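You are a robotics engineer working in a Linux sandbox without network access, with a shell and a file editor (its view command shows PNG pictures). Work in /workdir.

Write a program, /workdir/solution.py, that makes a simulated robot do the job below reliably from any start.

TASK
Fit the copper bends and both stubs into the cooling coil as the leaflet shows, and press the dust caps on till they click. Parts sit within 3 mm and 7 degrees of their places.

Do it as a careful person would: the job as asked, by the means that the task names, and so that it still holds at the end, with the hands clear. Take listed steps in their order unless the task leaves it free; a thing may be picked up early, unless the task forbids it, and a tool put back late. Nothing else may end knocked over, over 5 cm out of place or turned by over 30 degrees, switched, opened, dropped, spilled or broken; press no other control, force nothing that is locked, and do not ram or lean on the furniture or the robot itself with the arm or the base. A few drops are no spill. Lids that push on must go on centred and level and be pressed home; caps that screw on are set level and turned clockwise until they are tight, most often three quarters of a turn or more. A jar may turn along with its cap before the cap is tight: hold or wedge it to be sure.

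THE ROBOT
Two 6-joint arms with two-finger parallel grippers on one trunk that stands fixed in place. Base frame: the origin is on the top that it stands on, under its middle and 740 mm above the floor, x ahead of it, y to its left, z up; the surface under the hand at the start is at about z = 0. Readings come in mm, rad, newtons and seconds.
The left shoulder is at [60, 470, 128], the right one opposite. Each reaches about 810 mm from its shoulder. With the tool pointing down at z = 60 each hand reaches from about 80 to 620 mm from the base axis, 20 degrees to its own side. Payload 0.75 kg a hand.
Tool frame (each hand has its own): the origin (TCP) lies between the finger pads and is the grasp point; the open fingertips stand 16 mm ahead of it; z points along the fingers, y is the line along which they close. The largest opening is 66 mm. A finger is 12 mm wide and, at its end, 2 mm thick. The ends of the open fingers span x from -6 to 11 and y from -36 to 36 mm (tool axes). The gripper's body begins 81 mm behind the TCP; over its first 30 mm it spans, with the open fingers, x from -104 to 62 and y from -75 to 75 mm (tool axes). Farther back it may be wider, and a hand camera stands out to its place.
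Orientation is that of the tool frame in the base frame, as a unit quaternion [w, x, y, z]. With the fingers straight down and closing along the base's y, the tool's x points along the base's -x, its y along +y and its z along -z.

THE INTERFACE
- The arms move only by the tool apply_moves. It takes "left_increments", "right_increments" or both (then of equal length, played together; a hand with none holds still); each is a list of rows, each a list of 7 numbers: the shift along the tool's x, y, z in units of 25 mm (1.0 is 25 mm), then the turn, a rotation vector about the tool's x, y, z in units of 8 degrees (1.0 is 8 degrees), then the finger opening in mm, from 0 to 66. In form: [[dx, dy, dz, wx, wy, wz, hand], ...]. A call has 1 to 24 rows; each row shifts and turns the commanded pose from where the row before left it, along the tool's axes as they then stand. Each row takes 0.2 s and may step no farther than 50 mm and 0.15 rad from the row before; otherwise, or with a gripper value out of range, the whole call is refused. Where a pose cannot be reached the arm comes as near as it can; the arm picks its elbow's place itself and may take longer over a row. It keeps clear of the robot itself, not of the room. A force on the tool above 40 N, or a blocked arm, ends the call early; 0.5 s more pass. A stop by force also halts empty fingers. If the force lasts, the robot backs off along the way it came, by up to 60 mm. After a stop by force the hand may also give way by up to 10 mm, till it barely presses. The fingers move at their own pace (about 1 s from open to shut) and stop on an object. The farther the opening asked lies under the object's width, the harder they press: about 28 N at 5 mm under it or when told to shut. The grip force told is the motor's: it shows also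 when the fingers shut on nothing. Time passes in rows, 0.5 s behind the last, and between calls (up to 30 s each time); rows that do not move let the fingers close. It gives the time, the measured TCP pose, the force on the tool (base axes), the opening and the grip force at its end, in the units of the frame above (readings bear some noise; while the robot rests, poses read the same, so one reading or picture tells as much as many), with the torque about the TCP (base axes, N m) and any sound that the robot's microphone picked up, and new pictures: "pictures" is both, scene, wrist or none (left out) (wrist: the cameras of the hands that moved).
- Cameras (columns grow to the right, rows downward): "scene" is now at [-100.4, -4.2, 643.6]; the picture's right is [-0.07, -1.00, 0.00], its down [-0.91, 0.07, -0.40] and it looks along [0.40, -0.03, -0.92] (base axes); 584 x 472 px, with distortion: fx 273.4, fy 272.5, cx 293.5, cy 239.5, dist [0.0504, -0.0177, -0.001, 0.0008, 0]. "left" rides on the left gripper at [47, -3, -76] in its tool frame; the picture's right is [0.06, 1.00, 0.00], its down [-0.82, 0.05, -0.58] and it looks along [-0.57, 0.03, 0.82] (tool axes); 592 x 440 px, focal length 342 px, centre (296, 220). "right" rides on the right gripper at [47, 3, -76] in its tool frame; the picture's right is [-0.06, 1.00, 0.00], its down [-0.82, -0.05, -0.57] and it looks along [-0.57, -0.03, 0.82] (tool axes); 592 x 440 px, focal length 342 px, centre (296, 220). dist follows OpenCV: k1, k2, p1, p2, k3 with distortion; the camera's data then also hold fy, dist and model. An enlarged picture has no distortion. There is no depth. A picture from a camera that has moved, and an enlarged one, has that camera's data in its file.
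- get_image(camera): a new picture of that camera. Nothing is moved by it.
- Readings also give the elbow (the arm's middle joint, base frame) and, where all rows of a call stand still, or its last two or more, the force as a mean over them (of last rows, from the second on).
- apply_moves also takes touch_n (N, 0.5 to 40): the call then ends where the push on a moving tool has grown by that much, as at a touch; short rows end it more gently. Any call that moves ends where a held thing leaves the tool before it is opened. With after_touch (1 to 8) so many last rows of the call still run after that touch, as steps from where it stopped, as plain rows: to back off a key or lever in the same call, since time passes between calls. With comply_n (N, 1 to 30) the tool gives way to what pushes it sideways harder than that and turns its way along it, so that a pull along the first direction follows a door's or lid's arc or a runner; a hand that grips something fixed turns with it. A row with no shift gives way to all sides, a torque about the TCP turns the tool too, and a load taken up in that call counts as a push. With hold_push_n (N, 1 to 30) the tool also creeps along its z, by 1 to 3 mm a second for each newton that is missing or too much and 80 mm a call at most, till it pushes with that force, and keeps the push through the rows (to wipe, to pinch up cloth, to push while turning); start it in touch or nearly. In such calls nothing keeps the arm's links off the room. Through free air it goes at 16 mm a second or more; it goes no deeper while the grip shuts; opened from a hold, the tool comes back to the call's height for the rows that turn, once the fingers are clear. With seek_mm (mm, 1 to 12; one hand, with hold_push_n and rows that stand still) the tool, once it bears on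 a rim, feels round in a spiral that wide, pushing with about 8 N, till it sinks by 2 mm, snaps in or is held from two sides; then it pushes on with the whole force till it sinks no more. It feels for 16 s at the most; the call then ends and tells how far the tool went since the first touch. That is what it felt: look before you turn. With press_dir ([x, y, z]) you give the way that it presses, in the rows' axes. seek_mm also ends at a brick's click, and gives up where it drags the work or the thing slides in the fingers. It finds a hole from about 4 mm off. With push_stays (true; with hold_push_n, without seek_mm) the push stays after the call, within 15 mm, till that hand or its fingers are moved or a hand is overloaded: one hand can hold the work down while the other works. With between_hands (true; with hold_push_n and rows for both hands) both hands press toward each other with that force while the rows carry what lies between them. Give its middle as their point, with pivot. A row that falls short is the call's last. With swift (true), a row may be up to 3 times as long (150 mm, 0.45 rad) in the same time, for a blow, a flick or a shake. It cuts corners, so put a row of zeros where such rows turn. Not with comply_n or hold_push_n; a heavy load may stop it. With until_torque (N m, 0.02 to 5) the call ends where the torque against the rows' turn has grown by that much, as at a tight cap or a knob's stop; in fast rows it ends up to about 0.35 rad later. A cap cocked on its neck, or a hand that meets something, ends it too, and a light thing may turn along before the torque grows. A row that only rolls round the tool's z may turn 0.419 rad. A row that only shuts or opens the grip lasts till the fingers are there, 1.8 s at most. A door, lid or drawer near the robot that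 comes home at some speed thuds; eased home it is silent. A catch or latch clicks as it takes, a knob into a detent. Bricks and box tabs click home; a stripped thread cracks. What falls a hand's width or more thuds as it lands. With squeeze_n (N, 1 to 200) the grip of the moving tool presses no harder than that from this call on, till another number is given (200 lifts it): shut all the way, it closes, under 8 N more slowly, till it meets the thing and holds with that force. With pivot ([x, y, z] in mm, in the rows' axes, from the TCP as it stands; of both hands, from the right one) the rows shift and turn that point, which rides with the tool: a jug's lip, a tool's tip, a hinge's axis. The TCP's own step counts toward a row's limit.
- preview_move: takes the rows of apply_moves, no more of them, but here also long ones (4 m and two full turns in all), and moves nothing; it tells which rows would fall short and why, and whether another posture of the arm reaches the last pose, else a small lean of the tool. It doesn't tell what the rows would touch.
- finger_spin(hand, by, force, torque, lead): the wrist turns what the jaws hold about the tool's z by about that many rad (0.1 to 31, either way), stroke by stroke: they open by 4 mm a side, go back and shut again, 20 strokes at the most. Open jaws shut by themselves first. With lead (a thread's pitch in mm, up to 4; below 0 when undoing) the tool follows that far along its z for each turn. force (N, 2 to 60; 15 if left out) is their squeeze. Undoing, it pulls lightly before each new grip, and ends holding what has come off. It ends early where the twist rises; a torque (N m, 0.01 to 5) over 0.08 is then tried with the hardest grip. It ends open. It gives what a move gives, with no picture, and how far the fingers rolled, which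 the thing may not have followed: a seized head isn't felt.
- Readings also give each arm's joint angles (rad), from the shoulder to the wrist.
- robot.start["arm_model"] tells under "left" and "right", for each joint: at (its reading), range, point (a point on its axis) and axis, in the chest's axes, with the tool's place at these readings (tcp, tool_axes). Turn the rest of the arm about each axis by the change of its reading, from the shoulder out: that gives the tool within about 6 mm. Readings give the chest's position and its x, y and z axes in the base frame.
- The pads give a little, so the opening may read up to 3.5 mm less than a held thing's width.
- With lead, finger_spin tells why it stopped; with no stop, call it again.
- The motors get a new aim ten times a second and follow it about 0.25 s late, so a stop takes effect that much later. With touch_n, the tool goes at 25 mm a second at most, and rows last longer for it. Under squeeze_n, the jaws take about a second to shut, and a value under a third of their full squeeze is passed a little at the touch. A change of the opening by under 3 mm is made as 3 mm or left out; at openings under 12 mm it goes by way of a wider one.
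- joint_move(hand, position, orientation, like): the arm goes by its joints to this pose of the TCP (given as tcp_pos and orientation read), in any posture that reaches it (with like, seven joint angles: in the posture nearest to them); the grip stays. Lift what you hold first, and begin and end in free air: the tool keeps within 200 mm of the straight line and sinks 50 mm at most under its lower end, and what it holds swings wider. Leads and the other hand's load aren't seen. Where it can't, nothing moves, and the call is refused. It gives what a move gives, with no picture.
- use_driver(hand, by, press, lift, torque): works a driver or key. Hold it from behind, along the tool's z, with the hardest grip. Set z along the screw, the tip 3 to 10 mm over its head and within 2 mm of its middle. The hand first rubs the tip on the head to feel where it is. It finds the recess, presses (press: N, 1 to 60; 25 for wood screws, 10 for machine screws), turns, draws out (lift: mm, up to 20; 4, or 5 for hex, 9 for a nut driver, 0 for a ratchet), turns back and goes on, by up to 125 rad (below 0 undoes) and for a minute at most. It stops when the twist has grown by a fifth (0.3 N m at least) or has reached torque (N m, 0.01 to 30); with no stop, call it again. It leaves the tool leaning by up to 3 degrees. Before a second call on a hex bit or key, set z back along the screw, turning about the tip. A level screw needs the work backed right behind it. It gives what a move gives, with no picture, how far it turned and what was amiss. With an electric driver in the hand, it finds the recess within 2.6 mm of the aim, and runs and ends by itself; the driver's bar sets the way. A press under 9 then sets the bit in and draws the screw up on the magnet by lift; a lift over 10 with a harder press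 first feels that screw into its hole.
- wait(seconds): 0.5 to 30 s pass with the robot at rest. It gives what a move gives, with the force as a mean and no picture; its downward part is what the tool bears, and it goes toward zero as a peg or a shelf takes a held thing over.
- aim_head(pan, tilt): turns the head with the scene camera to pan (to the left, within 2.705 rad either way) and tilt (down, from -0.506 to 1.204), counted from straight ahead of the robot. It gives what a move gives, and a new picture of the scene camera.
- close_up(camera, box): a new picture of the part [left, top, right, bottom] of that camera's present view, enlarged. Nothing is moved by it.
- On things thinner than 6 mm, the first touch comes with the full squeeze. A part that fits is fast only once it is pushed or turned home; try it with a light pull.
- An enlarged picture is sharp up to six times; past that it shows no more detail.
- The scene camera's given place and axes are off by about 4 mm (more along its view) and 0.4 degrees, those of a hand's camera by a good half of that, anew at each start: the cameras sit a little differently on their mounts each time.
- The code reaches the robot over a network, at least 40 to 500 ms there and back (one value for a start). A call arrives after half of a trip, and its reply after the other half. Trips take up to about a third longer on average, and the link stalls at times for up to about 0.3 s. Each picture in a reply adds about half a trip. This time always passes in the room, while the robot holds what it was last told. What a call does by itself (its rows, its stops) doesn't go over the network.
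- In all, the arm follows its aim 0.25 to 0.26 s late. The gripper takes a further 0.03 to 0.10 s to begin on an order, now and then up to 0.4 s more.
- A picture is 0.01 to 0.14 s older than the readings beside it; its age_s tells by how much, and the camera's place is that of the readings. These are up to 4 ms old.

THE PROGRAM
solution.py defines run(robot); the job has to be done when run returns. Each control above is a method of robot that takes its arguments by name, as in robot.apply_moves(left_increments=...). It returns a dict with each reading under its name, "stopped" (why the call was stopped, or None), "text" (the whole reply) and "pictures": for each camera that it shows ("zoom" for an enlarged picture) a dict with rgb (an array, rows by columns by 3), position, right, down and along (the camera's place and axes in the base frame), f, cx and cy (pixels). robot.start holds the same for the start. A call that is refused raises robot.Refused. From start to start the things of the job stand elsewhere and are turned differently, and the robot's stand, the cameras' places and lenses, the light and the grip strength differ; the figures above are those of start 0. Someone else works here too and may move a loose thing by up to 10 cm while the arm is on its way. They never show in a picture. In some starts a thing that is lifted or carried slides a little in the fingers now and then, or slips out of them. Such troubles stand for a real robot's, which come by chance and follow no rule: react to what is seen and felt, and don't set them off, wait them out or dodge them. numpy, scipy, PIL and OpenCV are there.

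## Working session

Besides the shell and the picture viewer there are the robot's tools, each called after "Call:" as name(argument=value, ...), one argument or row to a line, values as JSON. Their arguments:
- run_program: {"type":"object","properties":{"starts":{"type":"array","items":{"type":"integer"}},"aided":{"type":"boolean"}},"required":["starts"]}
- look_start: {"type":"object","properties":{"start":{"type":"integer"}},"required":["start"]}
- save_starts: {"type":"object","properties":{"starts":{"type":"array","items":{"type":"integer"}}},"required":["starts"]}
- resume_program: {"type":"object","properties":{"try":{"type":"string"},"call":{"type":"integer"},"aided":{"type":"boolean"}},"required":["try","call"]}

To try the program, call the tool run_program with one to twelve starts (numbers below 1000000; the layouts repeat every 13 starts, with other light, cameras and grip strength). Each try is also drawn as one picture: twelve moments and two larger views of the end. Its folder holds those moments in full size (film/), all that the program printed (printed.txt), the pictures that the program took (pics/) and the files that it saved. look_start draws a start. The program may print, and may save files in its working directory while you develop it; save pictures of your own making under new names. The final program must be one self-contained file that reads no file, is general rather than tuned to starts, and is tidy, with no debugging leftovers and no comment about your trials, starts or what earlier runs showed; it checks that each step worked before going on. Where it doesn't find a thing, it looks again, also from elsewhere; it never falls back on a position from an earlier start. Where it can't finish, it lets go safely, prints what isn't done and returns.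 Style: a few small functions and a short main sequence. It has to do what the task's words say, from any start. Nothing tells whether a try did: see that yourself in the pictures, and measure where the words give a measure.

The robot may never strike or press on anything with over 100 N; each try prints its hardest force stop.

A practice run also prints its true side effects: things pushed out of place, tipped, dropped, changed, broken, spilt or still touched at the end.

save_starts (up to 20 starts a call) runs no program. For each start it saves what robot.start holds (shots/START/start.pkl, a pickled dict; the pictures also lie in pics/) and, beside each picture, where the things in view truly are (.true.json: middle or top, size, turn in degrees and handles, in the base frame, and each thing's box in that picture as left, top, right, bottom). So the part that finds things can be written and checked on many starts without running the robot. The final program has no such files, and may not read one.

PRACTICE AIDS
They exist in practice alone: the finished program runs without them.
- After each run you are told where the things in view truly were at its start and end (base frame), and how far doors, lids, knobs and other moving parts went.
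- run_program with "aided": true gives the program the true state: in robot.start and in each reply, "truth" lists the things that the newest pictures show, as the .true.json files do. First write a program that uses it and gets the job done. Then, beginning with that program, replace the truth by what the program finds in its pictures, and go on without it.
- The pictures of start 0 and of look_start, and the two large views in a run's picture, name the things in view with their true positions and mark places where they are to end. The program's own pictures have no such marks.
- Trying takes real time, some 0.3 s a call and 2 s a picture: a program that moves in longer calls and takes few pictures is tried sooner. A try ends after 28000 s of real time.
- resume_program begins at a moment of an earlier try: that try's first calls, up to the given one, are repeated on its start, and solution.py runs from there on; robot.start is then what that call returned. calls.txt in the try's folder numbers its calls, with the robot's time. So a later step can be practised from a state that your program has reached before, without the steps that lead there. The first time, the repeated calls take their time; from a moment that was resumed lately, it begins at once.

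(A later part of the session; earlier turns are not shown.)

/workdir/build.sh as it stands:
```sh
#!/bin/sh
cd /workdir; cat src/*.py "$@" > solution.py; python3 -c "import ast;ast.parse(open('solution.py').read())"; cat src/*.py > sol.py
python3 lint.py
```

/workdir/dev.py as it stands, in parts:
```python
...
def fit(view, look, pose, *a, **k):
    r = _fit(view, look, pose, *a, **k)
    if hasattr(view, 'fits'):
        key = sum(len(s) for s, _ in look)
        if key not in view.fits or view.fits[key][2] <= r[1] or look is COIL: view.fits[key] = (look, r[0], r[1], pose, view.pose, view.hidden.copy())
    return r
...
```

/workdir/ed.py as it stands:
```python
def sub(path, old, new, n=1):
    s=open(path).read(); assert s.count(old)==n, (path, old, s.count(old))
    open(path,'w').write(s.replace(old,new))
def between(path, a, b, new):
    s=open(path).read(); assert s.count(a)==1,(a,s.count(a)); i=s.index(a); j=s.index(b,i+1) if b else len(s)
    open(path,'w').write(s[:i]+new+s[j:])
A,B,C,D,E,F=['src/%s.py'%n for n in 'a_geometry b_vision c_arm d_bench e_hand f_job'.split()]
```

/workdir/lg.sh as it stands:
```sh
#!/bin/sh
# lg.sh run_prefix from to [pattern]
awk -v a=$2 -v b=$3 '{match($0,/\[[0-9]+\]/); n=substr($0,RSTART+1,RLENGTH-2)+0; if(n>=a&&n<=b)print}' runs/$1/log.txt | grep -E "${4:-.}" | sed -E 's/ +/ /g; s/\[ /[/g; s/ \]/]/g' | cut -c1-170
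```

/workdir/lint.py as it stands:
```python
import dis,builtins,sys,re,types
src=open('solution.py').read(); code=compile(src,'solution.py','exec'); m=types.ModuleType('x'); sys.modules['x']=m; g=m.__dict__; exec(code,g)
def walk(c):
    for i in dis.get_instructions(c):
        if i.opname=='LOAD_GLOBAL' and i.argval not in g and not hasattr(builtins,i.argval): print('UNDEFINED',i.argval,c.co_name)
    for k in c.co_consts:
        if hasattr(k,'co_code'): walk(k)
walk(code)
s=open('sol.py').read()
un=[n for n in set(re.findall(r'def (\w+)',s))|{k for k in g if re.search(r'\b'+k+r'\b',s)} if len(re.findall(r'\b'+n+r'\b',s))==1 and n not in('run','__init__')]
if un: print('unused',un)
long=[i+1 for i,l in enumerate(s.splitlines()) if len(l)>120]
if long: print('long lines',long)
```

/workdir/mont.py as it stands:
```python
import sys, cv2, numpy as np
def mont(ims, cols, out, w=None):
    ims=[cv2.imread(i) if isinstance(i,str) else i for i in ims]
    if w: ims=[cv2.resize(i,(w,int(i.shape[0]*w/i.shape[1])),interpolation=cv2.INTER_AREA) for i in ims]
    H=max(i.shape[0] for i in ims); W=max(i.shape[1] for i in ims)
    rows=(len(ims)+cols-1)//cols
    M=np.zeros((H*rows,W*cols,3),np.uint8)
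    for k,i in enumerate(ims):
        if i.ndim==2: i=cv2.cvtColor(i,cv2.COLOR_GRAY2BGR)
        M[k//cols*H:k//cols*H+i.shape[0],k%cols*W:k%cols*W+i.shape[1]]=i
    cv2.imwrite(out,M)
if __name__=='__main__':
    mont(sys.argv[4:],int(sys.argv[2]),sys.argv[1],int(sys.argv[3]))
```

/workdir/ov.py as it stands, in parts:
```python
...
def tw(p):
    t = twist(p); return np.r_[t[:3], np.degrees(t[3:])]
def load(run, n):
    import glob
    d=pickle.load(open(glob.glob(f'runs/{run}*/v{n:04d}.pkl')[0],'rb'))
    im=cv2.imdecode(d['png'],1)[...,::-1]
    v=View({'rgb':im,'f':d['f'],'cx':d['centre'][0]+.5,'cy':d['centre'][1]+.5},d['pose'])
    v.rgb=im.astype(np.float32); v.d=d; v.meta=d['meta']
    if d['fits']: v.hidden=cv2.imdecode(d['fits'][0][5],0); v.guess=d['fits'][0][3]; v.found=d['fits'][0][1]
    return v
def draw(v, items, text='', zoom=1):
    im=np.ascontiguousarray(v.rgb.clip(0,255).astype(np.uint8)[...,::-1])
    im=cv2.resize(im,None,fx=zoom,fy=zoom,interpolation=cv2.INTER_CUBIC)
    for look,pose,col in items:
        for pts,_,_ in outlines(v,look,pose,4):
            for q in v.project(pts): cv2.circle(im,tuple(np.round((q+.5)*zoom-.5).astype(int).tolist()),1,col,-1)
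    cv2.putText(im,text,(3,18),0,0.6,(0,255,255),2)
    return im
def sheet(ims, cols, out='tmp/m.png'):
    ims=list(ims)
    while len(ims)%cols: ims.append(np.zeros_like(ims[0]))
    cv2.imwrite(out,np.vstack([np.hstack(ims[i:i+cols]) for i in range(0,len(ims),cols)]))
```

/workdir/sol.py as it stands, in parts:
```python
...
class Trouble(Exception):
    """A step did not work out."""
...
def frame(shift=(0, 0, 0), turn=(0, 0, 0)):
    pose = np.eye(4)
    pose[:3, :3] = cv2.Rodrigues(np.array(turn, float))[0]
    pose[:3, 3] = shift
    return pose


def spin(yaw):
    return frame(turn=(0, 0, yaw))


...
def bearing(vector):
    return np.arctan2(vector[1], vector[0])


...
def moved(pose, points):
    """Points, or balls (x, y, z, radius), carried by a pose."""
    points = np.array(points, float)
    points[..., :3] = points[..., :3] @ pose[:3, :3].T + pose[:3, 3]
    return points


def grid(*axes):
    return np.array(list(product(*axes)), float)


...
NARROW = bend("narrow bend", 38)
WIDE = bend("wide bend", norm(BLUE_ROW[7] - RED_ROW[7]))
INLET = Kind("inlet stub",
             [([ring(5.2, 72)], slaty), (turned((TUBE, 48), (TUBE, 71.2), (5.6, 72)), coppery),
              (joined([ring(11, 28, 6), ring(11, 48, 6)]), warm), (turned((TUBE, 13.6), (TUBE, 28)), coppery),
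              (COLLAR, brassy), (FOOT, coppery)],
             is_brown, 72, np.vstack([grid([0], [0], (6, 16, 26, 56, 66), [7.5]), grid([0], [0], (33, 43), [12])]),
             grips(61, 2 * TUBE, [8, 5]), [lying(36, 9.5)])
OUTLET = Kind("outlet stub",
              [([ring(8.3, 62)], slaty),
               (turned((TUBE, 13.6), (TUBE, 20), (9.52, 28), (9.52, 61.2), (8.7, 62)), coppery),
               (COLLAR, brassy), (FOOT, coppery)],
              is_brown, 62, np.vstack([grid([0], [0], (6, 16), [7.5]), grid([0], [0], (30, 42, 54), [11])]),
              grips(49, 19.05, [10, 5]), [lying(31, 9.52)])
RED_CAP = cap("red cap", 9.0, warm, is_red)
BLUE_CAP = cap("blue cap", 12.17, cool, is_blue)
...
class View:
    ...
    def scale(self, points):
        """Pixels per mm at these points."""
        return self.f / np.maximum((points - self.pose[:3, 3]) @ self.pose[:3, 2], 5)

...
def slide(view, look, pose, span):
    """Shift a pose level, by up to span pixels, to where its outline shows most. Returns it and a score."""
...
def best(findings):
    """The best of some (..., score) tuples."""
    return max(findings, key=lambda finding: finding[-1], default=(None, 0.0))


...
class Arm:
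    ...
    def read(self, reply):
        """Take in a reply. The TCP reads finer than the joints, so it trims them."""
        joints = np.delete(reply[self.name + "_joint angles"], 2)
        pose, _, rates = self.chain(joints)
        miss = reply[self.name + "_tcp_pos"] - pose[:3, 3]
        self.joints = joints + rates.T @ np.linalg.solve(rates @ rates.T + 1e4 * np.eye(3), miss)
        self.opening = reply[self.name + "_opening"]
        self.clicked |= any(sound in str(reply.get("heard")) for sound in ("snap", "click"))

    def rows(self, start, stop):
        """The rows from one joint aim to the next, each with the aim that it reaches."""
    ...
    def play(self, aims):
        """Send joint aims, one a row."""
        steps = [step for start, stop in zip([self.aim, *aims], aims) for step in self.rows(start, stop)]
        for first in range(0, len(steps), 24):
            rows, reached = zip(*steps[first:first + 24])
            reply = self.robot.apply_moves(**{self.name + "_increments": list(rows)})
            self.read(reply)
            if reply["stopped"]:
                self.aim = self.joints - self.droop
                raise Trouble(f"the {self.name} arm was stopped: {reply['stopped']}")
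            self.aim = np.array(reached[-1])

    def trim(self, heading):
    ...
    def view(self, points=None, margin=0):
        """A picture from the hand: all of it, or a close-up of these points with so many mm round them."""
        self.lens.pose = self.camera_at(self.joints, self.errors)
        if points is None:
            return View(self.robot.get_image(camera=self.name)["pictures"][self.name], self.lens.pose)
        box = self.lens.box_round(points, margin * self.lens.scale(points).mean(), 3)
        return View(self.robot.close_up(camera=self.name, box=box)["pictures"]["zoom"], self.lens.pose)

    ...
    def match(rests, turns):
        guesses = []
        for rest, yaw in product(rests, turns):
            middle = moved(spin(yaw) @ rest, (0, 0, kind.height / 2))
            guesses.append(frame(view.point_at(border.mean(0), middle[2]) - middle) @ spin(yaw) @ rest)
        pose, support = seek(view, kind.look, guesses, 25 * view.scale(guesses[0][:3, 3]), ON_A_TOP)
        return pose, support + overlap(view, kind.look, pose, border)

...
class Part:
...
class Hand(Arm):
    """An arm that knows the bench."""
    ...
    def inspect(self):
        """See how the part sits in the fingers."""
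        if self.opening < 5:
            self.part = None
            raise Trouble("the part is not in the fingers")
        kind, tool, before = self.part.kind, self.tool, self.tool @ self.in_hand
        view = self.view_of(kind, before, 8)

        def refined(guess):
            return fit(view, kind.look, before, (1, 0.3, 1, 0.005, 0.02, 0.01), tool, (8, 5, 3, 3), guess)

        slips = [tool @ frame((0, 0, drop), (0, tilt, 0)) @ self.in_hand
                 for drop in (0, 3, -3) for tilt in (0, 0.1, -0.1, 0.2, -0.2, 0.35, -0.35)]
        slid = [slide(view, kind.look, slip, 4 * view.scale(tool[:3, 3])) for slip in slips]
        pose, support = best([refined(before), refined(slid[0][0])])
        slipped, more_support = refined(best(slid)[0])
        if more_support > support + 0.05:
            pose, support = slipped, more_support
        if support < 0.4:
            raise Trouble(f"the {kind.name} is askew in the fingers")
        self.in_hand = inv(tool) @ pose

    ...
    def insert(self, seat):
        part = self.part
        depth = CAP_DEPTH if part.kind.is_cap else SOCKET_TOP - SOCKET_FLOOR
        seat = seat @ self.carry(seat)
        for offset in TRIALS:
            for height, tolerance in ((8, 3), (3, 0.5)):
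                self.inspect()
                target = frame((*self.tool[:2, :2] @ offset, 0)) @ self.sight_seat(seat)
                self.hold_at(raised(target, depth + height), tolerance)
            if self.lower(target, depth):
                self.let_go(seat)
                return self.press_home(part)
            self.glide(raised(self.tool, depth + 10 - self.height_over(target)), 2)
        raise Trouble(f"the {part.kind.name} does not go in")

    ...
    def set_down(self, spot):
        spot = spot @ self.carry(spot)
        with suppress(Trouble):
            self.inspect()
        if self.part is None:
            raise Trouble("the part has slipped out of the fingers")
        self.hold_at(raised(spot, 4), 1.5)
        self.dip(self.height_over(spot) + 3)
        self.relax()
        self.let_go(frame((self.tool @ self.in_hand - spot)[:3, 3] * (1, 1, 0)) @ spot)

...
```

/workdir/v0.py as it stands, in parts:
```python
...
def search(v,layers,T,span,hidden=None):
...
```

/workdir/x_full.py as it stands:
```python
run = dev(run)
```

```bash
cd /workdir && python3 sm.py 017
```

```text
017_start32 ight 0.86@387 pect 0.84@248 coil 0.81@135 tted 0.89@532 | 536 snap; 544 the blue cap is not where it was'); 602 slid[1.8, 0.1, -0.8, 0.0, 0.0, -0.0]; 630 snap | All parts are fitted.
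017_start33 ight 0.84@503 pect 0.73@233 coil 0.78@197 tted 0.84@595 | 110 stuck; 112 the narrow bend is askew in the fingers'); 412 stopped in row 6 (left hand): the held t; 412 the left arm was stopped: stopped in row 6 (l; 415 the part is not in the fingers'); 415 the part has slipped out of the fingers'); 626 snap; 718 snap | All parts are fitted.
017_start34 ight 0.80@372 pect 0.79@491 coil 0.78@126 tted 0.91@221 | 454 the red cap is not where it was'); 489 slid[-1.2, 0.3, -1.4, 0.0, 0.2, -0.2]; 544 snap; 623 snap | All parts are fitted.
017_start35 ight 0.85@405 pect 0.79@526 coil 0.82@125 tted 0.89@497 | 477 slid[1.9, 0.3, -0.4, -0.0, -0.4, -0.1]; 506 snap; 591 snap | All parts are fitted.
017_start36 ight 0.88@346 pect 0.84@616 coil 0.79@135 tted 0.90@265 | 98 coil[0.8, -0.3, 2.0]; 588 snap; 681 snap | All parts are fitted.
017_start37 ight 0.87@376 pect 0.67@191 coil 0.77@151 tted 0.88@520 | 264 slid[-0.8, -0.0, 0.6, 0.5, 2.4, -0.2]; 306 slid[-1.5, 0.1, -1.0, 0.9, 1.3, -0.4]; 516 snap; 599 snap | All parts are fitted.
017_start38 ight 0.90@563 pect 0.61@213 coil 0.60@340 tted 0.88@553 | 549 snap; 598 snap | All parts are fitted.
017_start39 ight 0.84@406 pect 0.62@364 coil 0.78@300 tted 0.89@518 | 325 slid[0.6, 0.0, 3.1, -0.1, 0.3, -0.2]; 360 slid[3.3, 0.1, 2.1, -0.2, 1.9, 0.5]; 364 slid[1.4, 0.0, 1.8, 0.1, 0.1, -0.2]; 368 slid[1.6, -0.0, 2.8, 0.2, -1.9, 0.1]; 381 stuck; 456 slid[0.5, 0.0, 2.0, 0.0, -1.0, -0.0]; 514 snap; 524 the blue cap is not where it was'); 607 snap | All parts are fitted.
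```

```bash
cd /workdir && cp -r src tmp/src_017; ./lg.sh 017_start33 84 135; echo ....; ./lg.sh 017_start33 398 445
```

```text
 [86] settle 4 calls, miss [-0.27 -0.52 -0.03] [0.01 0.02 0.08]
 [87] set_opening 0 -> 11.6
 [90] inspect 0.83 change [0.38 0.16 1.37 0.55 1.62 -0.51] opening 11.6
[92] travel left 2 calls, to [243. 137. 195.] miss [-1.64 0.03 -7.41] q [1.02 -0.06 1.74 0.08 1.26 -0.59]
[93] inspect 0.88 change [-0.37 0.13 1.01 0.1 0.54 -0.03] opening 11.6
 [94] sight_coil 0.87 [-0.06 -0.3 -0.06] [-0.03 -0.02 0.06]
[94] sight_seat 0.87 [-0.06 -0.3 -0.06]
[96] settle 2 calls, miss [1.29 -1.84 -3.47] [-0. -0.21 -0.52]
[97] inspect 0.85 change [-0.2 0. 1.5 0.1 -0.04 0.08] opening 11.6
 [98] sight_coil 0.84 [-0.09 -0.53 -0.36] [-0.1 -0.13 -0.04]
[98] sight_seat 0.84 [-0.09 -0.53 -0.36]
[107] settle 9 calls, miss [-1.82 -0.04 -1.15] [-0.19 0.05 0.51]
 [108] low [-1.58 1.31 11.46 -0.16 -0.02 -0.36] F [-2.6, 6.4, 10.4] 11.6
 [108] dip [-1.58 1.31 11.46 -0.16 -0.02 -0.36] F [-2.6, 6.4, 10.4] 11.6
 [109] low [-2.74 -1.62 10.67 -0.46 0.9 0.08] F [2.0, -0.1, 16.0] 11.6
 [110] low [-2.76 -2.84 10.15 -0.64 0.9 0.47] F [3.4, -0.6, 6.3] 11.6
[110] lower False
[112] inspect RAISED Trouble('the narrow bend is askew in the fingers')
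 [115] travel left 3 calls, to [77. 122. 91.] miss [-4.25 2.42 -1.59] q [1.66 0.09 1.95 -0.32 1.16 1.76]
 [116] inspect 1.00 change [-0.13 0.07 0.63 0.72 2.03 0.11] opening 11.6
 [119] settle 3 calls, miss [0.07 1.14 -0.92] [0.11 0.2 -0.09]
 [120] dip [0.08 0.94 0.79 -0.32 0.08 -179.98] F [0.6, 3.3, 4.8] 11.6
 [122] set_opening 31.6 -> 31.6
[126] travel left 3 calls, to [298. 499. 299.] miss [8.72 2.6 0.49] q [-0.13 -0.39 1.72 -0. 1.81 -0.13]
....
 [398] sight_fitted wide bend 0.95 [-0.04 0.51 -0.06 0.03 0.21 0.13] ['wide coil bend', [223.0, -59.0, 141.0], 157.0, 0, [112.0, 170.0]]
[398] press_home ===== wide bend ['wide coil bend', [223.0, -59.0, 141.0], 157.0, 0, [112.0, 170.0]]
[400] travel right 2 calls, to [304. -501. 303.] miss [7.13 0.58 3.74] q [-0.13 -0.39 1.72 0. 1.81 -0.13]
[400] PICK left inlet stub [399. 127. 0.] up 1.0 cost 0.0 width 12.7 cpu 47
 [401] travel left 1 calls, to [391. 135. 109.] miss [-2.76 3.66 0.03] q [0.82 0.32 1.55 -0.08 1.07 0.17]
 [402] set_opening 32.7 -> 31.6
 [403] sight inlet stub 0.96 at [399.23 127.61 -0.01] moved [-0.2 0.6 -0.02] [-0.07 0.2 2.03]
 [404] settle 1 calls, miss [-3.26 0.55 -1.25] [0.26 0.39 -0.15]
 [405] sight inlet stub 0.93 at [399.36 127.63 -0.15] moved [0.12 0.02 -0.15] [0.02 0.09 -0.2]
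 [406] settle 1 calls, miss [-2.89 -0.63 -1.48] [0.25 0.09 -0.1]
 [407] sight inlet stub 0.97 at [399.24 127.62 -0.17] moved [-0.12 -0.01 -0.01] [0.07 0.04 -0.1]
 [409] settle 2 calls, miss [0.25 0.07 0.92] [0.16 -0.08 0.02]
 [410] set_opening 0 -> 11.3
 [412] STOPPED stopped in row 6 (left hand): the held thing left the tool; the commanded pose is now the measured one
[412] pick RAISED Trouble('the left arm was stopped: stopped in row 6 (left hand): the held thing left the tool; the commanded pose is now the measured one')
 [415] travel left 3 calls, to [80. 120. 108.] miss [-0.43 1.85 -1.44] q [1.58 -0.06 2.06 -0.17 0.97 0.55]
 [415] inspect RAISED Trouble('the part is not in the fingers')
[415] set_down RAISED Trouble('the part has slipped out of the fingers')
[416] set_opening 20.0 -> 20.0
[418] travel left 2 calls, to [289. 494. 294.] miss [0.18 -2.05 -4.51] q [-0.13 -0.39 1.72 -0. 1.81 -0.13]
[428] spot coil [223.29 73.24 0. 0. 0. -89.59] [('blue c', 147, -231, 0), ('red ca', 73, -289, 0), ('outlet', 349, -106, 0), ('inlet ', 400, 128, 0)] missing []
[428] PICK left inlet stub [400. 128. 0.] up 1.0 cost 0.0 width 12.7 cpu 52
 [429] travel left 1 calls, to [393. 132. 115.] miss [-1.26 0.51 5.87] q [0.82 0.32 1.55 -0.08 1.07 0.18]
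 [430] set_opening 32.7 -> 33.1
 [431] sight inlet stub 0.94 at [399.95 128.2 -0.08] moved [0. 0.63 -0.1] [-0.06 0.18 0.29]
 [433] settle 2 calls, miss [-0.53 -0.3 -0.29] [-0.12 -0.19 0.12]
 [434] sight inlet stub 0.94 at [400.04 128.15 -0.32] moved [0.09 -0.05 -0.23] [0.02 0.07 -0.25]
 [435] settle 1 calls, miss [-1.6 -1.77 0.14] [0.16 0.04 0.14]
 [436] sight inlet stub 0.98 at [399.77 128.18 -0.42] moved [-0.27 0.03 -0.1] [0.06 0.06 -0.]
 [444] settle 8 calls, miss [0.24 -0.5 0.4] [-0.2 -0.14 0.38]
 [445] set_opening 0 -> 11.3
```

```bash
cd /workdir && R=runs/017_start33; python3 mont.py tmp/m.png 3 500 $R/v0090.jpg $R/v0093.jpg $R/v0097.jpg $R/v0112.jpg $R/v0116.jpg runs/017_start39/v0360.jpg runs/017_start39/v0364.jpg runs/017_start39/v0368.jpg runs/017_start38/v0213.jpg; python3 - <<'E'
import pickle,numpy as np
C,S=pickle.load(open('runs/017_start33/calls.pkl','rb'))
for n in range(86,118):
    c=C[n-1]; r=c[2]
    t=[(t['centre'],t['tilt'],t['foot_top_z']) for t in r.get('truth') or [] if 'narrow' in t['name'] and t['centre'][2]>40]
    print(n,c[0][:6],r.get('left_tcp_pos'),r.get('left_force'),t)
E
```

```text
86 apply_ [200.3, 346.9, 56.8] [1.2, -0.8, -2.1] []
87 apply_ [200.7, 347.3, 57.6] [2.4, -2.8, 0.4] []
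88 apply_ [200.2, 347.8, 71.0] [-1.0, 1.4, -5.3] [([199.0, 347.0, 45.0], 0, [19.0, 72.0])]
89 apply_ [202.5, 346.1, 97.6] [-1.0, 0.8, -5.1] [([201.0, 345.0, 72.0], 0, [45.0, 99.0])]
90 close_ None None [([201.0, 345.0, 72.0], 0, [45.0, 99.0])]
91 apply_ [206.3, 345.7, 186.0] [0.3, 1.6, -4.8] [([203.0, 344.0, 161.0], 0, [134.0, 187.0])]
92 apply_ [245.9, 139.2, 194.7] [-2.9, 6.5, -2.9] [([242.0, 140.0, 169.0], 1, [142.0, 196.0])]
93 close_ None None [([242.0, 140.0, 169.0], 1, [142.0, 196.0])]
94 get_im None None [([242.0, 140.0, 169.0], 1, [142.0, 196.0])]
95 apply_ [245.2, 137.0, 179.1] [1.8, -4.5, 2.7] [([242.0, 137.0, 153.0], 2, [126.0, 181.0])]
96 apply_ [248.4, 137.7, 178.4] [-0.7, 0.0, 1.3] [([246.0, 138.0, 153.0], 2, [125.0, 180.0])]
97 close_ None None [([246.0, 138.0, 153.0], 2, [125.0, 180.0])]
98 get_im None None [([246.0, 138.0, 153.0], 2, [125.0, 180.0])]
99 apply_ [246.9, 139.2, 174.7] [3.9, -5.1, 3.6] [([244.0, 140.0, 149.0], 1, [121.0, 176.0])]
100 apply_ [246.2, 138.1, 176.3] [4.9, -5.5, 1.5] [([244.0, 139.0, 150.0], 2, [123.0, 178.0])]
101 apply_ [244.7, 139.9, 177.0] [4.3, -7.4, 0.8] [([242.0, 140.0, 151.0], 2, [124.0, 179.0])]
102 apply_ [244.0, 140.8, 177.0] [-3.3, 3.7, -2.8] [([241.0, 141.0, 151.0], 2, [124.0, 179.0])]
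103 apply_ [245.0, 141.0, 177.5] [-3.0, 3.6, -3.4] [([242.0, 141.0, 152.0], 2, [124.0, 179.0])]
104 apply_ [247.7, 139.4, 179.7] [-5.0, 3.8, -3.1] [([245.0, 140.0, 154.0], 2, [126.0, 182.0])]
105 apply_ [245.2, 139.0, 177.7] [2.0, -1.8, 3.1] [([243.0, 139.0, 152.0], 2, [124.0, 179.0])]
106 apply_ [245.1, 139.0, 177.4] [1.5, -2.1, 3.1] [([243.0, 139.0, 152.0], 2, [124.0, 179.0])]
107 apply_ [244.8, 139.7, 176.9] [-1.7, 0.8, 0.7] [([242.0, 140.0, 151.0], 2, [124.0, 179.0])]
108 apply_ [245.4, 138.2, 175.5] [-2.6, 6.4, 10.4] [([243.0, 139.0, 150.0], 0, [123.0, 176.0])]
109 apply_ [247.9, 137.9, 174.7] [2.0, -0.1, 16.0] [([244.0, 139.0, 149.0], 4, [122.0, 176.0])]
110 apply_ [249.0, 137.8, 174.2] [3.4, -0.6, 6.3] [([245.0, 139.0, 149.0], 4, [122.0, 176.0])]
111 apply_ [248.2, 137.9, 180.1] [0.6, 0.7, -5.2] [([244.0, 139.0, 155.0], 4, [128.0, 182.0])]
112 close_ None None [([244.0, 139.0, 155.0], 4, [128.0, 182.0])]
113 apply_ [249.0, 137.0, 208.4] [0.7, 0.7, -6.3] [([244.0, 138.0, 183.0], 4, [156.0, 210.0])]
114 apply_ [83.4, 119.0, 214.9] [0.3, 5.8, -2.7] [([75.0, 121.0, 185.0], 1, [158.0, 212.0])]
115 apply_ [81.7, 121.1, 94.0] [-1.0, -1.3, 2.6] [([74.0, 124.0, 65.0], 1, [37.0, 92.0])]
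116 close_ None None [([74.0, 124.0, 65.0], 1, [37.0, 92.0])]
117 apply_ [82.0, 121.2, 58.5] [1.3, 1.2, 1.0] []
```

View /workdir/tmp/m.png

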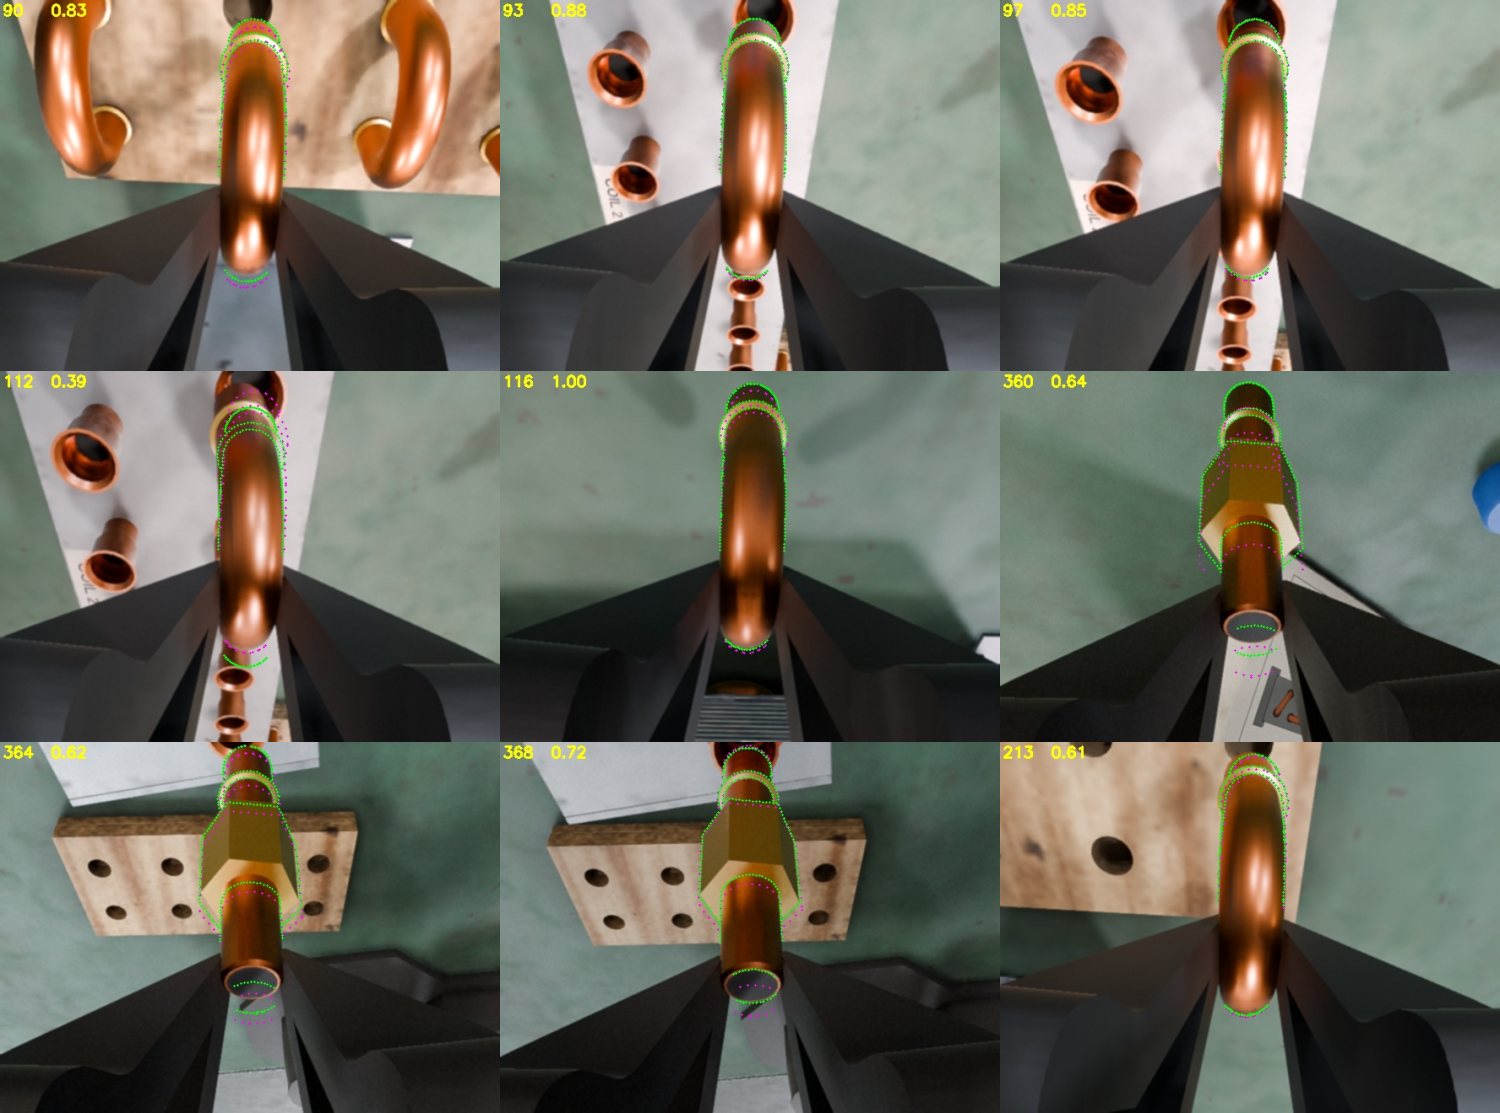

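```bash
cd /workdir && cat > ih_data.py <<'E'
"""collect in-hand views with truth: ih_data.py prefixes -> tmp/ih.pkl"""
import sys,glob,re
from ov import *
NM={'red cap':('red dust cap',8.5),'blue cap':('blue dust cap',8.5),'inlet stub':('inlet stub',36),'outlet stub':('wide outlet stub',31),'narrow bend':('narrow coil bend',26.7),'wide bend':('wide coil bend',29.1)}
out=[]
for d in sorted(sum((glob.glob(f'runs/{p}*') for p in sys.argv[1:]),[])):
    C,S=pickle.load(open(d+'/calls.pkl','rb'))
    ct=[t for t in S['truth'] if 'cooling' in t['name']][0]
    true_coil=frame((*ct['centre'][:2],0),(0,0,np.radians(ct['yaw'])))
    for l in open(d+'/log.txt'):
        m=re.match(r'\s*\[(\d+)\]\s+(\w+) (.*)',l)
        if not m: continue
        n=int(m[1])
        if m[2]=='spot':
            c=[float(x) for x in re.search(r'coil \[(.*?)\]',l)[1].split()]; coil=frame(c[:3],np.radians(c[3:]))
        if m[2]=='PICK': kind=' '.join(m[3].split()[1:3]); seq=[]; out.append((d[5:],kind,seq))
        if m[2]=='inspect' and 'not in the' not in l:
            v=pickle.load(open(d+'/v%04d.pkl'%n,'rb')); T=v['meta']['tool']; est=moved(T@v['meta']['in_hand'],(0,0,NM[kind][1]))
            tr=[t for t in C[n-1][2]['truth'] if t['name']==NM[kind][0]]
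            seen=coil; near=False
            try:
                w=pickle.load(open(d+'/v%04d.pkl'%(n+1),'rb'))
                if w['fits'][0][0]=='COIL': seen=w['fits'][0][1]; near=True
            except Exception: pass
            t=min(tr,key=lambda t:norm(t['centre']-est)) if tr else None
            seq.append((n,None if t is None else moved(seen@inv(true_coil),t['centre']),t and t['tilt'],near))
pickle.dump(out,open('tmp/ih.pkl','wb')); print(len(out),sum(len(o[2]) for o in out))
E
cat > ih_eval.py <<'E'
"""replay Hand.inspect over saved views and compare with truth"""
import sys,time
from ov import *
from multiprocessing import Pool
K={k.name:k for k in (NARROW,WIDE,INLET,OUTLET,RED_CAP,BLUE_CAP)}
MID={'red cap':8.5,'blue cap':8.5,'inlet stub':36,'outlet stub':31,'narrow bend':26.7,'wide bend':29.1}
class H(Hand):
    tool=None
    def __init__(s): pass
    def view_of(s,*a): return s.v
def one(item):
    run,kind,seq=item; h=H(); res=[]
    for i,(n,true,tilt,near) in enumerate(seq):
        h.v=v=load(run,n); h.tool=v.meta['tool']; h.opening=v.meta['opening']; h.part=Part(K[kind],None)
        if i==0: h.in_hand=v.meta['in_hand']
        b=h.in_hand; t0=time.process_time(); ok=True
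        try: h.inspect()
        except Trouble: ok=False
        p=h.tool@h.in_hand; e=np.zeros(3) if true is None else (moved(p,(0,0,MID[kind]))-true)@spin(bearing(h.tool[:,0]))[:3,:3]
        res.append((run,kind,n,near,ok,e,np.degrees(np.arccos(p[2,2]))-(tilt or 0),tw(h.in_hand@inv(b)),time.process_time()-t0,p))
    return res
if __name__=='__main__':
    cv2.setNumThreads(1)
    D=pickle.load(open('tmp/ih.pkl','rb'))
    with Pool(2) as P: R=sum(P.map(one,D,4),[])
    pickle.dump(R,open('tmp/ih_res.pkl','wb'))
    for k in K:
        e=np.array([r[5] for r in R if r[1]==k and r[3]]); t=np.array([r[6] for r in R if r[1]==k and r[3]])
        print(k,len(e),e.mean(0),e.std(0),abs(e).max(0),'tilt %.2f %.2f'%(t.mean(),t.std()))
    print('cpu %.2f'%np.mean([r[8] for r in R]))
    bad=[r for r in R if not r[4] or norm(r[5])>(2 if r[3] else 4.5) or abs(r[6])>3]
    for r in bad[:25]: print(r[0][1:3]+'_'+r[0][9:],r[1][:6],r[2],'near' if r[3] else '','' if r[4] else 'FAIL',r[5].round(1),round(r[6],1))
    print(len(bad),'bad')
E
export OMP_NUM_THREADS=1 OPENBLAS_NUM_THREADS=1; python3 ih_data.py 016 017; time python3 ih_eval.py
```

```text
195 548
narrow bend 170 [-0.42 -0.14 -0.12] [0.41 0.6  0.63] [1.37 1.35 3.11] tilt -0.58 0.95
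wide bend 28 [-0.28  0.03 -0.51] [0.27 0.34 0.43] [0.95 0.77 1.49] tilt -0.06 0.72
inlet stub 30 [ 0.53 -0.24  0.75] [0.72 0.48 1.13] [3.25 1.09 5.77] tilt -0.19 0.54
outlet stub 28 [-0.24 -0.21 -0.49] [0.5  0.32 0.44] [1.   0.84 1.15] tilt -0.20 0.56
red cap 28 [ 0.37 -0.5   0.4 ] [0.38 0.47 0.51] [1.04 2.09 1.04] tilt 0.30 0.62
blue cap 35 [ 0.36 -0.37  0.34] [0.39 0.45 0.49] [1.28 1.42 1.31] tilt 0.02 0.56
cpu 0.42
16_26 narrow 132 near  [-0.7 -0.4 -1.7] -3.6
16_26 blue c 601   [-2.4 -1.   1.2] -6.2
16_27 red ca 435 near  [ 0.7 -2.1  0.2] -0.7
16_28 narrow 240 near  [1.1 0.1 3.1] -1.3
16_28 narrow 243 near  [0.2 0.2 2.9] -1.2
16_29 narrow 243 near  [ 0.5 -0.5  1.9] 0.2
16_30 red ca 472   [2.  3.9 4.9] 0.6
17_32 blue c 567   [-3.3  1.   3.7] 0.7
17_33 narrow 93 near  [ 0.7 -1.2  1.5] 0.4
17_33 narrow 112  FAIL [-1.2 -2.3 -0.6] -3.0
17_36 narrow 97 near  [ 0.1  0.  -3. ] -0.2
17_39 inlet  360   [2.5 0.4 4. ] 0.6
17_39 inlet  364 near  [3.3 0.1 5.8] -0.0
17_39 inlet  368 near  [2.  0.2 2.6] 1.1
17_39 inlet  383 near  [1.7 0.7 2.3] 0.3
15 bad
real	2m0.056s
user	3m46.922s
sys	0m10.710s
```

```bash
cd /workdir && cat > e3.py <<'E'
from ed import *
between(E,'        def refined(guess):','        if support < 0.4:','''        def refined(guess):
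            return fit(view, kind.look, before, (3, 0.3, 3, 0.02, 0.02, 0.01), tool, (8, 5, 3, 3), guess)

        def slipped(drop, turn=(0, 0, 0)):
            return slide(view, kind.look, tool @ frame((0, 0, drop), turn) @ self.in_hand, 6 * view.scale(tool[:3, 3]))

        turns = [(0.07, 0, 0), (-0.07, 0, 0), *grid([0], (0.1, -0.1, 0.2, -0.2, 0.35, -0.35), [0])]
        pose, support = best([refined(before)] + [refined(slipped(drop)[0]) for drop in (-3, 0, 3, 7)])
        askew, more_support = refined(best(slipped(drop, turn) for drop in (-3, 0, 4) for turn in turns)[0])
        if more_support > support + 0.05:
            pose, support = askew, more_support
''')
E
python3 e3.py; ./build.sh dev.py x_full.py; export OMP_NUM_THREADS=1 OPENBLAS_NUM_THREADS=1; python3 ih_eval.py
```

```text
long lines [689, 786, 787, 813, 1105]
narrow bend 170 [-0.45 -0.13 -0.19] [0.38 0.58 0.51] [1.35 1.35 3.11] tilt -0.51 0.97
wide bend 28 [-0.3   0.01 -0.48] [0.27 0.32 0.43] [0.82 0.74 1.43] tilt 0.16 0.82
inlet stub 30 [ 0.27 -0.23  0.33] [0.42 0.49 0.52] [1.17 1.09 1.66] tilt -0.20 0.47
outlet stub 28 [-0.27 -0.21 -0.52] [0.52 0.33 0.45] [1.16 0.86 1.31] tilt -0.17 0.59
red cap 28 [ 0.39 -0.5   0.42] [0.38 0.47 0.52] [1.03 2.08 1.06] tilt 0.32 0.61
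blue cap 35 [ 0.31 -0.38  0.26] [0.39 0.45 0.5 ] [1.27 1.42 1.32] tilt -0.00 0.52
cpu 0.57
16_26 blue c 601   [-2.6 -1.   1. ] -6.0
16_27 red ca 435 near  [ 0.6 -2.1  0.1] -0.6
16_30 red ca 472   [2.2 3.8 5.2] 0.8
17_32 blue c 567   [-3.3  1.   3.8] 0.8
17_35 narrow 124 near  [-1.1 -0.4 -2. ] -0.1
17_36 narrow 97 near  [ 0.  -0.  -3.1] -0.1
17_39 inlet  383 near  [1.2 0.8 1.7] 0.2
7 bad
```

```bash
cd /workdir && cat > t23.py <<'E'
from ov import *
from ih_eval import K
R=pickle.load(open('tmp/ih_res.pkl','rb'))
ims=[]
for run,n in (('017_start36',97),('017_start35',124),('017_start39',383)):
    r=[r for r in R if r[0]==run and r[2]==n][0]; v=load(run,n)
    ims.append(draw(v,[(K[r[1]].look,r[9],(0,255,0))],run+' %d'%n))
for run,n in (('017_start36',98),('017_start35',125),('017_start38',340)):
    ims.append(cv2.imread(f'runs/{run}/v{n:04d}.jpg'))
sheet(ims,3)
E
python3 t23.py
```

```text
(no output)
```

View /workdir/tmp/m.png

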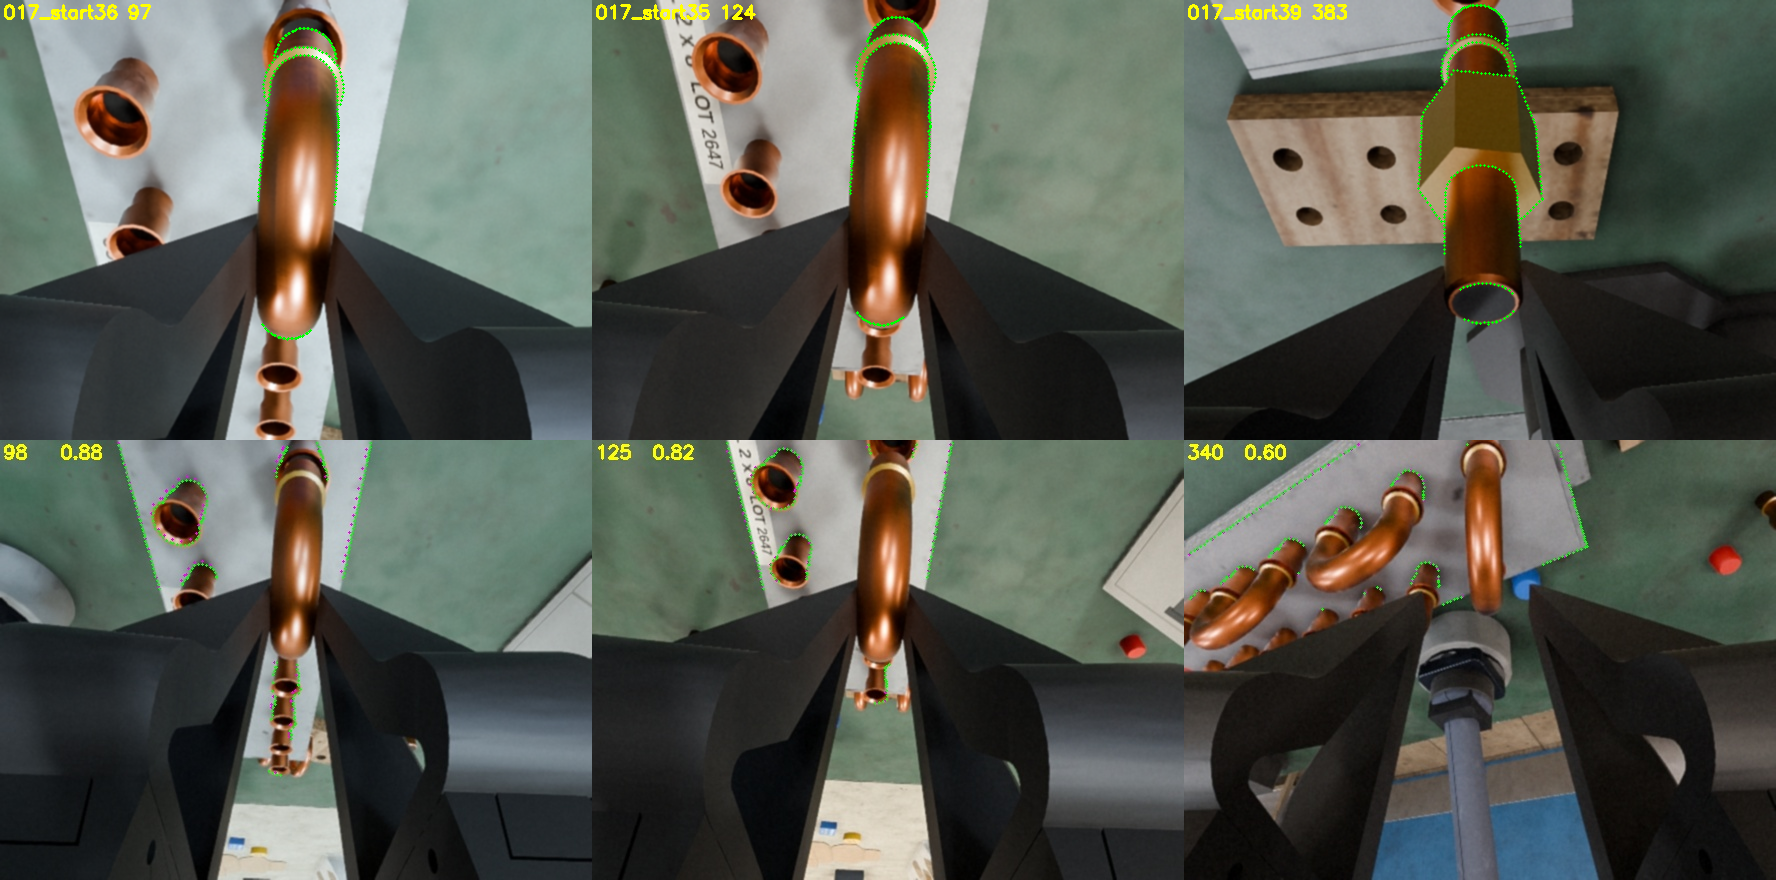

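```bash
cd /workdir && cat > t24.py <<'E'
import sys,glob,re
from ov import *
NM={'red cap':'red dust cap','blue cap':'blue dust cap','inlet stub':'inlet stub','outlet stub':'wide outlet stub','narrow bend':'narrow coil bend','wide bend':'wide coil bend'}
for d in sorted(sum((glob.glob(f'runs/{p}*') for p in sys.argv[1:]),[])):
    C,S=pickle.load(open(d+'/calls.pkl','rb')); ev=[]; a=None
    for l in open(d+'/log.txt'):
        m=re.match(r'\s*\[(\d+)\]\s+(\w+) (.*)',l)
        if not m: continue
        n=int(m[1])
        if m[2]=='PICK': kind=' '.join(m[3].split()[1:3]); arm=m[3].split()[0]; a=-1
        if m[2]=='set_opening' and m[3].startswith('0 ') and a==-1: a=n
        if m[2]=='dip' and a and a>0:
            prev=None
            for k in range(a,n):
                r=C[k-1][2]
                if arm+'_tcp_pos' not in r: continue
                p=np.array(r[arm+'_tcp_pos']); q=r[arm+'_orientation']; Rm=Rotation.from_quat([*q[1:],q[0]]).as_matrix()
                T=[t for t in r['truth'] if t['name']==NM[kind] and norm(t['centre']-p)<70]
                if not T: continue
                t=min(T,key=lambda t:norm(t['centre']-p)); z=(t['centre']-p)[2]
                if prev is not None and z-prev<-2.6: ev.append('%s+%d(%d):%.0f'%(kind[:4],k-a,k,z-prev))
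                prev=z
            a=None
    print(d[5:],r['left_finger_force'] if 'left_finger_force' in r else '',max(c[2].get('left_finger_force',0) for c in C),' '.join(ev))
E
python3 t24.py 016 017; python3 - <<'E'
import pickle,numpy as np
for run,a,b,nm,arm in (('017_start33',409,416,'inlet','left'),('017_start39',356,370,'inlet','left')):
  C,S=pickle.load(open(f'/workdir/runs/{run}/calls.pkl','rb'))
  for n in range(a,b):
    c=C[n-1]; r=c[2]
    t=[(t['centre'],t['tilt']) for t in r.get('truth') or [] if nm in t['name']]
    if 'clock' in r: print(n,r.get('clock'),r.get(arm+'_tcp_pos'),r.get(arm+'_opening'),r.get(arm+'_finger_force'),t)
E
```

```text
016_start26 33.3 33.9 inle+5(372):-3 blue+11(602):-4
016_start27 0.0 31.8 
016_start28 32.7 33.9 narr+1(234):-3 narr+5(238):-5 outl+6(437):-3 red +5(506):-4 blue+5(557):-4 blue+5(595):-6
016_start29 32.6 34.0 narr+5(241):-4 narr+1(277):-3 wide+5(318):-5 inle+5(353):-6 outl+5(418):-4
016_start30 22.6 23.7 
016_start31 33.5 33.8 wide+5(323):-6 inle+5(369):-4
017_start32 25.5 25.8 
017_start33 32.6 32.9 narr+1(88):-3
017_start34 32.8 33.9 wide+5(317):-4 red +4(490):-4
017_start35 27.3 27.8 
017_start36 31.7 32.7 narr+5(92):-9 narr+5(131):-9 narr+5(241):-7 narr+5(281):-5 red +5(524):-4
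017_start37 32.9 33.8 narr+5(104):-8 narr+5(147):-9 narr+5(231):-8 narr+5(266):-9 wide+5(348):-3
017_start38 32.8 33.8 
017_start39 33.0 33.6 wide+1(323):-3 inle+1(358):-7 inle+4(361):-3 red +6(455):-4
409 578.3 [401.8, 126.1, 70.6] 31.6 0.1 [([400.0, 127.0, 36.0], 0)]
410 580.2 [402.8, 126.4, 71.1] 11.3 32.0 [([401.0, 128.0, 36.0], 0)]
411 583.0 [402.2, 126.5, 82.0] 11.3 32.0 [([399.0, 128.0, 48.0], 1)]
412 585.0 [403.6, 126.3, 110.6] 0.0 22.1 [([400.0, 127.0, 36.0], 1)]
413 588.8 [406.7, 124.7, 292.9] 0.0 22.2 [([400.0, 128.0, 36.0], 0)]
414 592.5 [87.1, 119.8, 290.9] 0.0 22.0 [([400.0, 128.0, 36.0], 0)]
415 595.9 [83.9, 120.9, 110.0] 0.0 21.8 [([400.0, 128.0, 36.0], 0)]
356 664.0 [297.7, 499.4, 306.6] 31.2 0.0 [([252.0, -256.0, 36.0], 0)]
357 666.3 [297.7, 499.4, 306.6] 31.2 0.0 [([252.0, -255.0, 36.0], 0)]
358 669.5 [297.6, 499.4, 306.6] 31.2 0.0 [([252.0, -254.0, 45.0], 1)]
359 671.6 [297.6, 499.4, 306.6] 31.2 0.0 [([253.0, -255.0, 71.0], 1)]
361 676.0 [297.6, 499.4, 306.7] 31.2 0.0 [([256.0, -253.0, 200.0], 0)]
362 680.8 [297.6, 499.4, 306.7] 31.2 0.0 [([100.0, 118.0, 190.0], 1)]
363 682.2 [297.6, 499.4, 306.7] 31.2 0.1 [([98.0, 120.0, 173.0], 1)]
366 686.1 [297.6, 499.4, 306.7] 31.2 0.1 [([97.0, 121.0, 159.0], 1)]
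367 687.6 [297.6, 499.4, 306.7] 31.2 0.1 [([101.0, 121.0, 159.0], 1)]
```

```bash
cd /workdir && cat > mv.py <<'E'
"""when were things moved by the third party? mv.py prefixes"""
import sys,glob,pickle,numpy as np
for d in sorted(sum((glob.glob(f'runs/{p}*') for p in sys.argv[1:]),[])):
    C,S=pickle.load(open(d+'/calls.pkl','rb')); last={}
    for n,c in enumerate([(0,0,S)]+C):
        r=c[2]
        if 'clock' not in r: continue
        for t in r.get('truth') or []:
            if 'narrow' in t['name']: continue
            k=t['name']+(str(t['centre'][1]>50) if 'block' in t['name'] else ''); p=np.array(t['centre'])
            dist=min(np.linalg.norm(p-r[a+'_tcp_pos']) for a in ('left','right'))
            if k in last and np.linalg.norm((p-last[k][0])[:2])>15 and abs(p[2]-last[k][0][2])<2 and p[2]<70: print(d[5:],n,r['clock'],k,last[k][0],'->',p,'hand dist before %.0f, now %.0f'%(last[k][1],dist),'seen at',last[k][2])
            last[k]=(p,dist,n)
E
python3 mv.py 016 017
```

```text
017_start32 542 866.5 blue dust cap [ 548. -224.    9.] -> [ 600. -303.    9.] hand dist before 476, now 110 seen at 541
017_start34 452 717.5 red dust cap [359. -41.   9.] -> [304.  -5.   9.] hand dist before 139, now 68 seen at 451
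017_start39 522 1004.0 blue dust cap [ 240. -138.    9.] -> [200. -91.   9.] hand dist before 134, now 101 seen at 521
```

```bash
cd /workdir && cat > e4.py <<'E'
from ed import *
sub(E,'((8, 3), (3, 0.5))','((10, 3), (4.5, 0.5))')
sub(C,'''        self.opening = reply[self.name + "_opening"]
''','''        self.opening = reply[self.name + "_opening"]
        if self.opening < 5:
            self.part = None
''')
sub(C,'''            reply = self.robot.apply_moves(**{self.name + "_increments": list(rows)})
            self.read(reply)
            if reply["stopped"]:
                self.aim = self.joints - self.droop
                raise Trouble(f"the {self.name} arm was stopped: {reply['stopped']}")
            self.aim = np.array(reached[-1])
''','''            held = self.part
            reply = self.robot.apply_moves(**{self.name + "_increments": list(rows)})
            self.read(reply)
            self.aim = self.joints - self.droop if reply["stopped"] else np.array(reached[-1])
            if self.part is not held:
                raise Trouble(f"the {held.kind.name} has slipped out of the fingers")
            if reply["stopped"]:
                raise Trouble(f"the {self.name} arm was stopped: {reply['stopped']}")
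''')
sub(E,'''        if self.opening < 5:
            self.part = None
            raise Trouble("the part is not in the fingers")
''','')
sub(E,'''        if self.part is None:
            raise Trouble("the part has slipped out of the fingers")
''','')
E
python3 e4.py; ./build.sh dev.py x_full.py
```

```text
long lines [693, 790, 791, 817, 1106]
```

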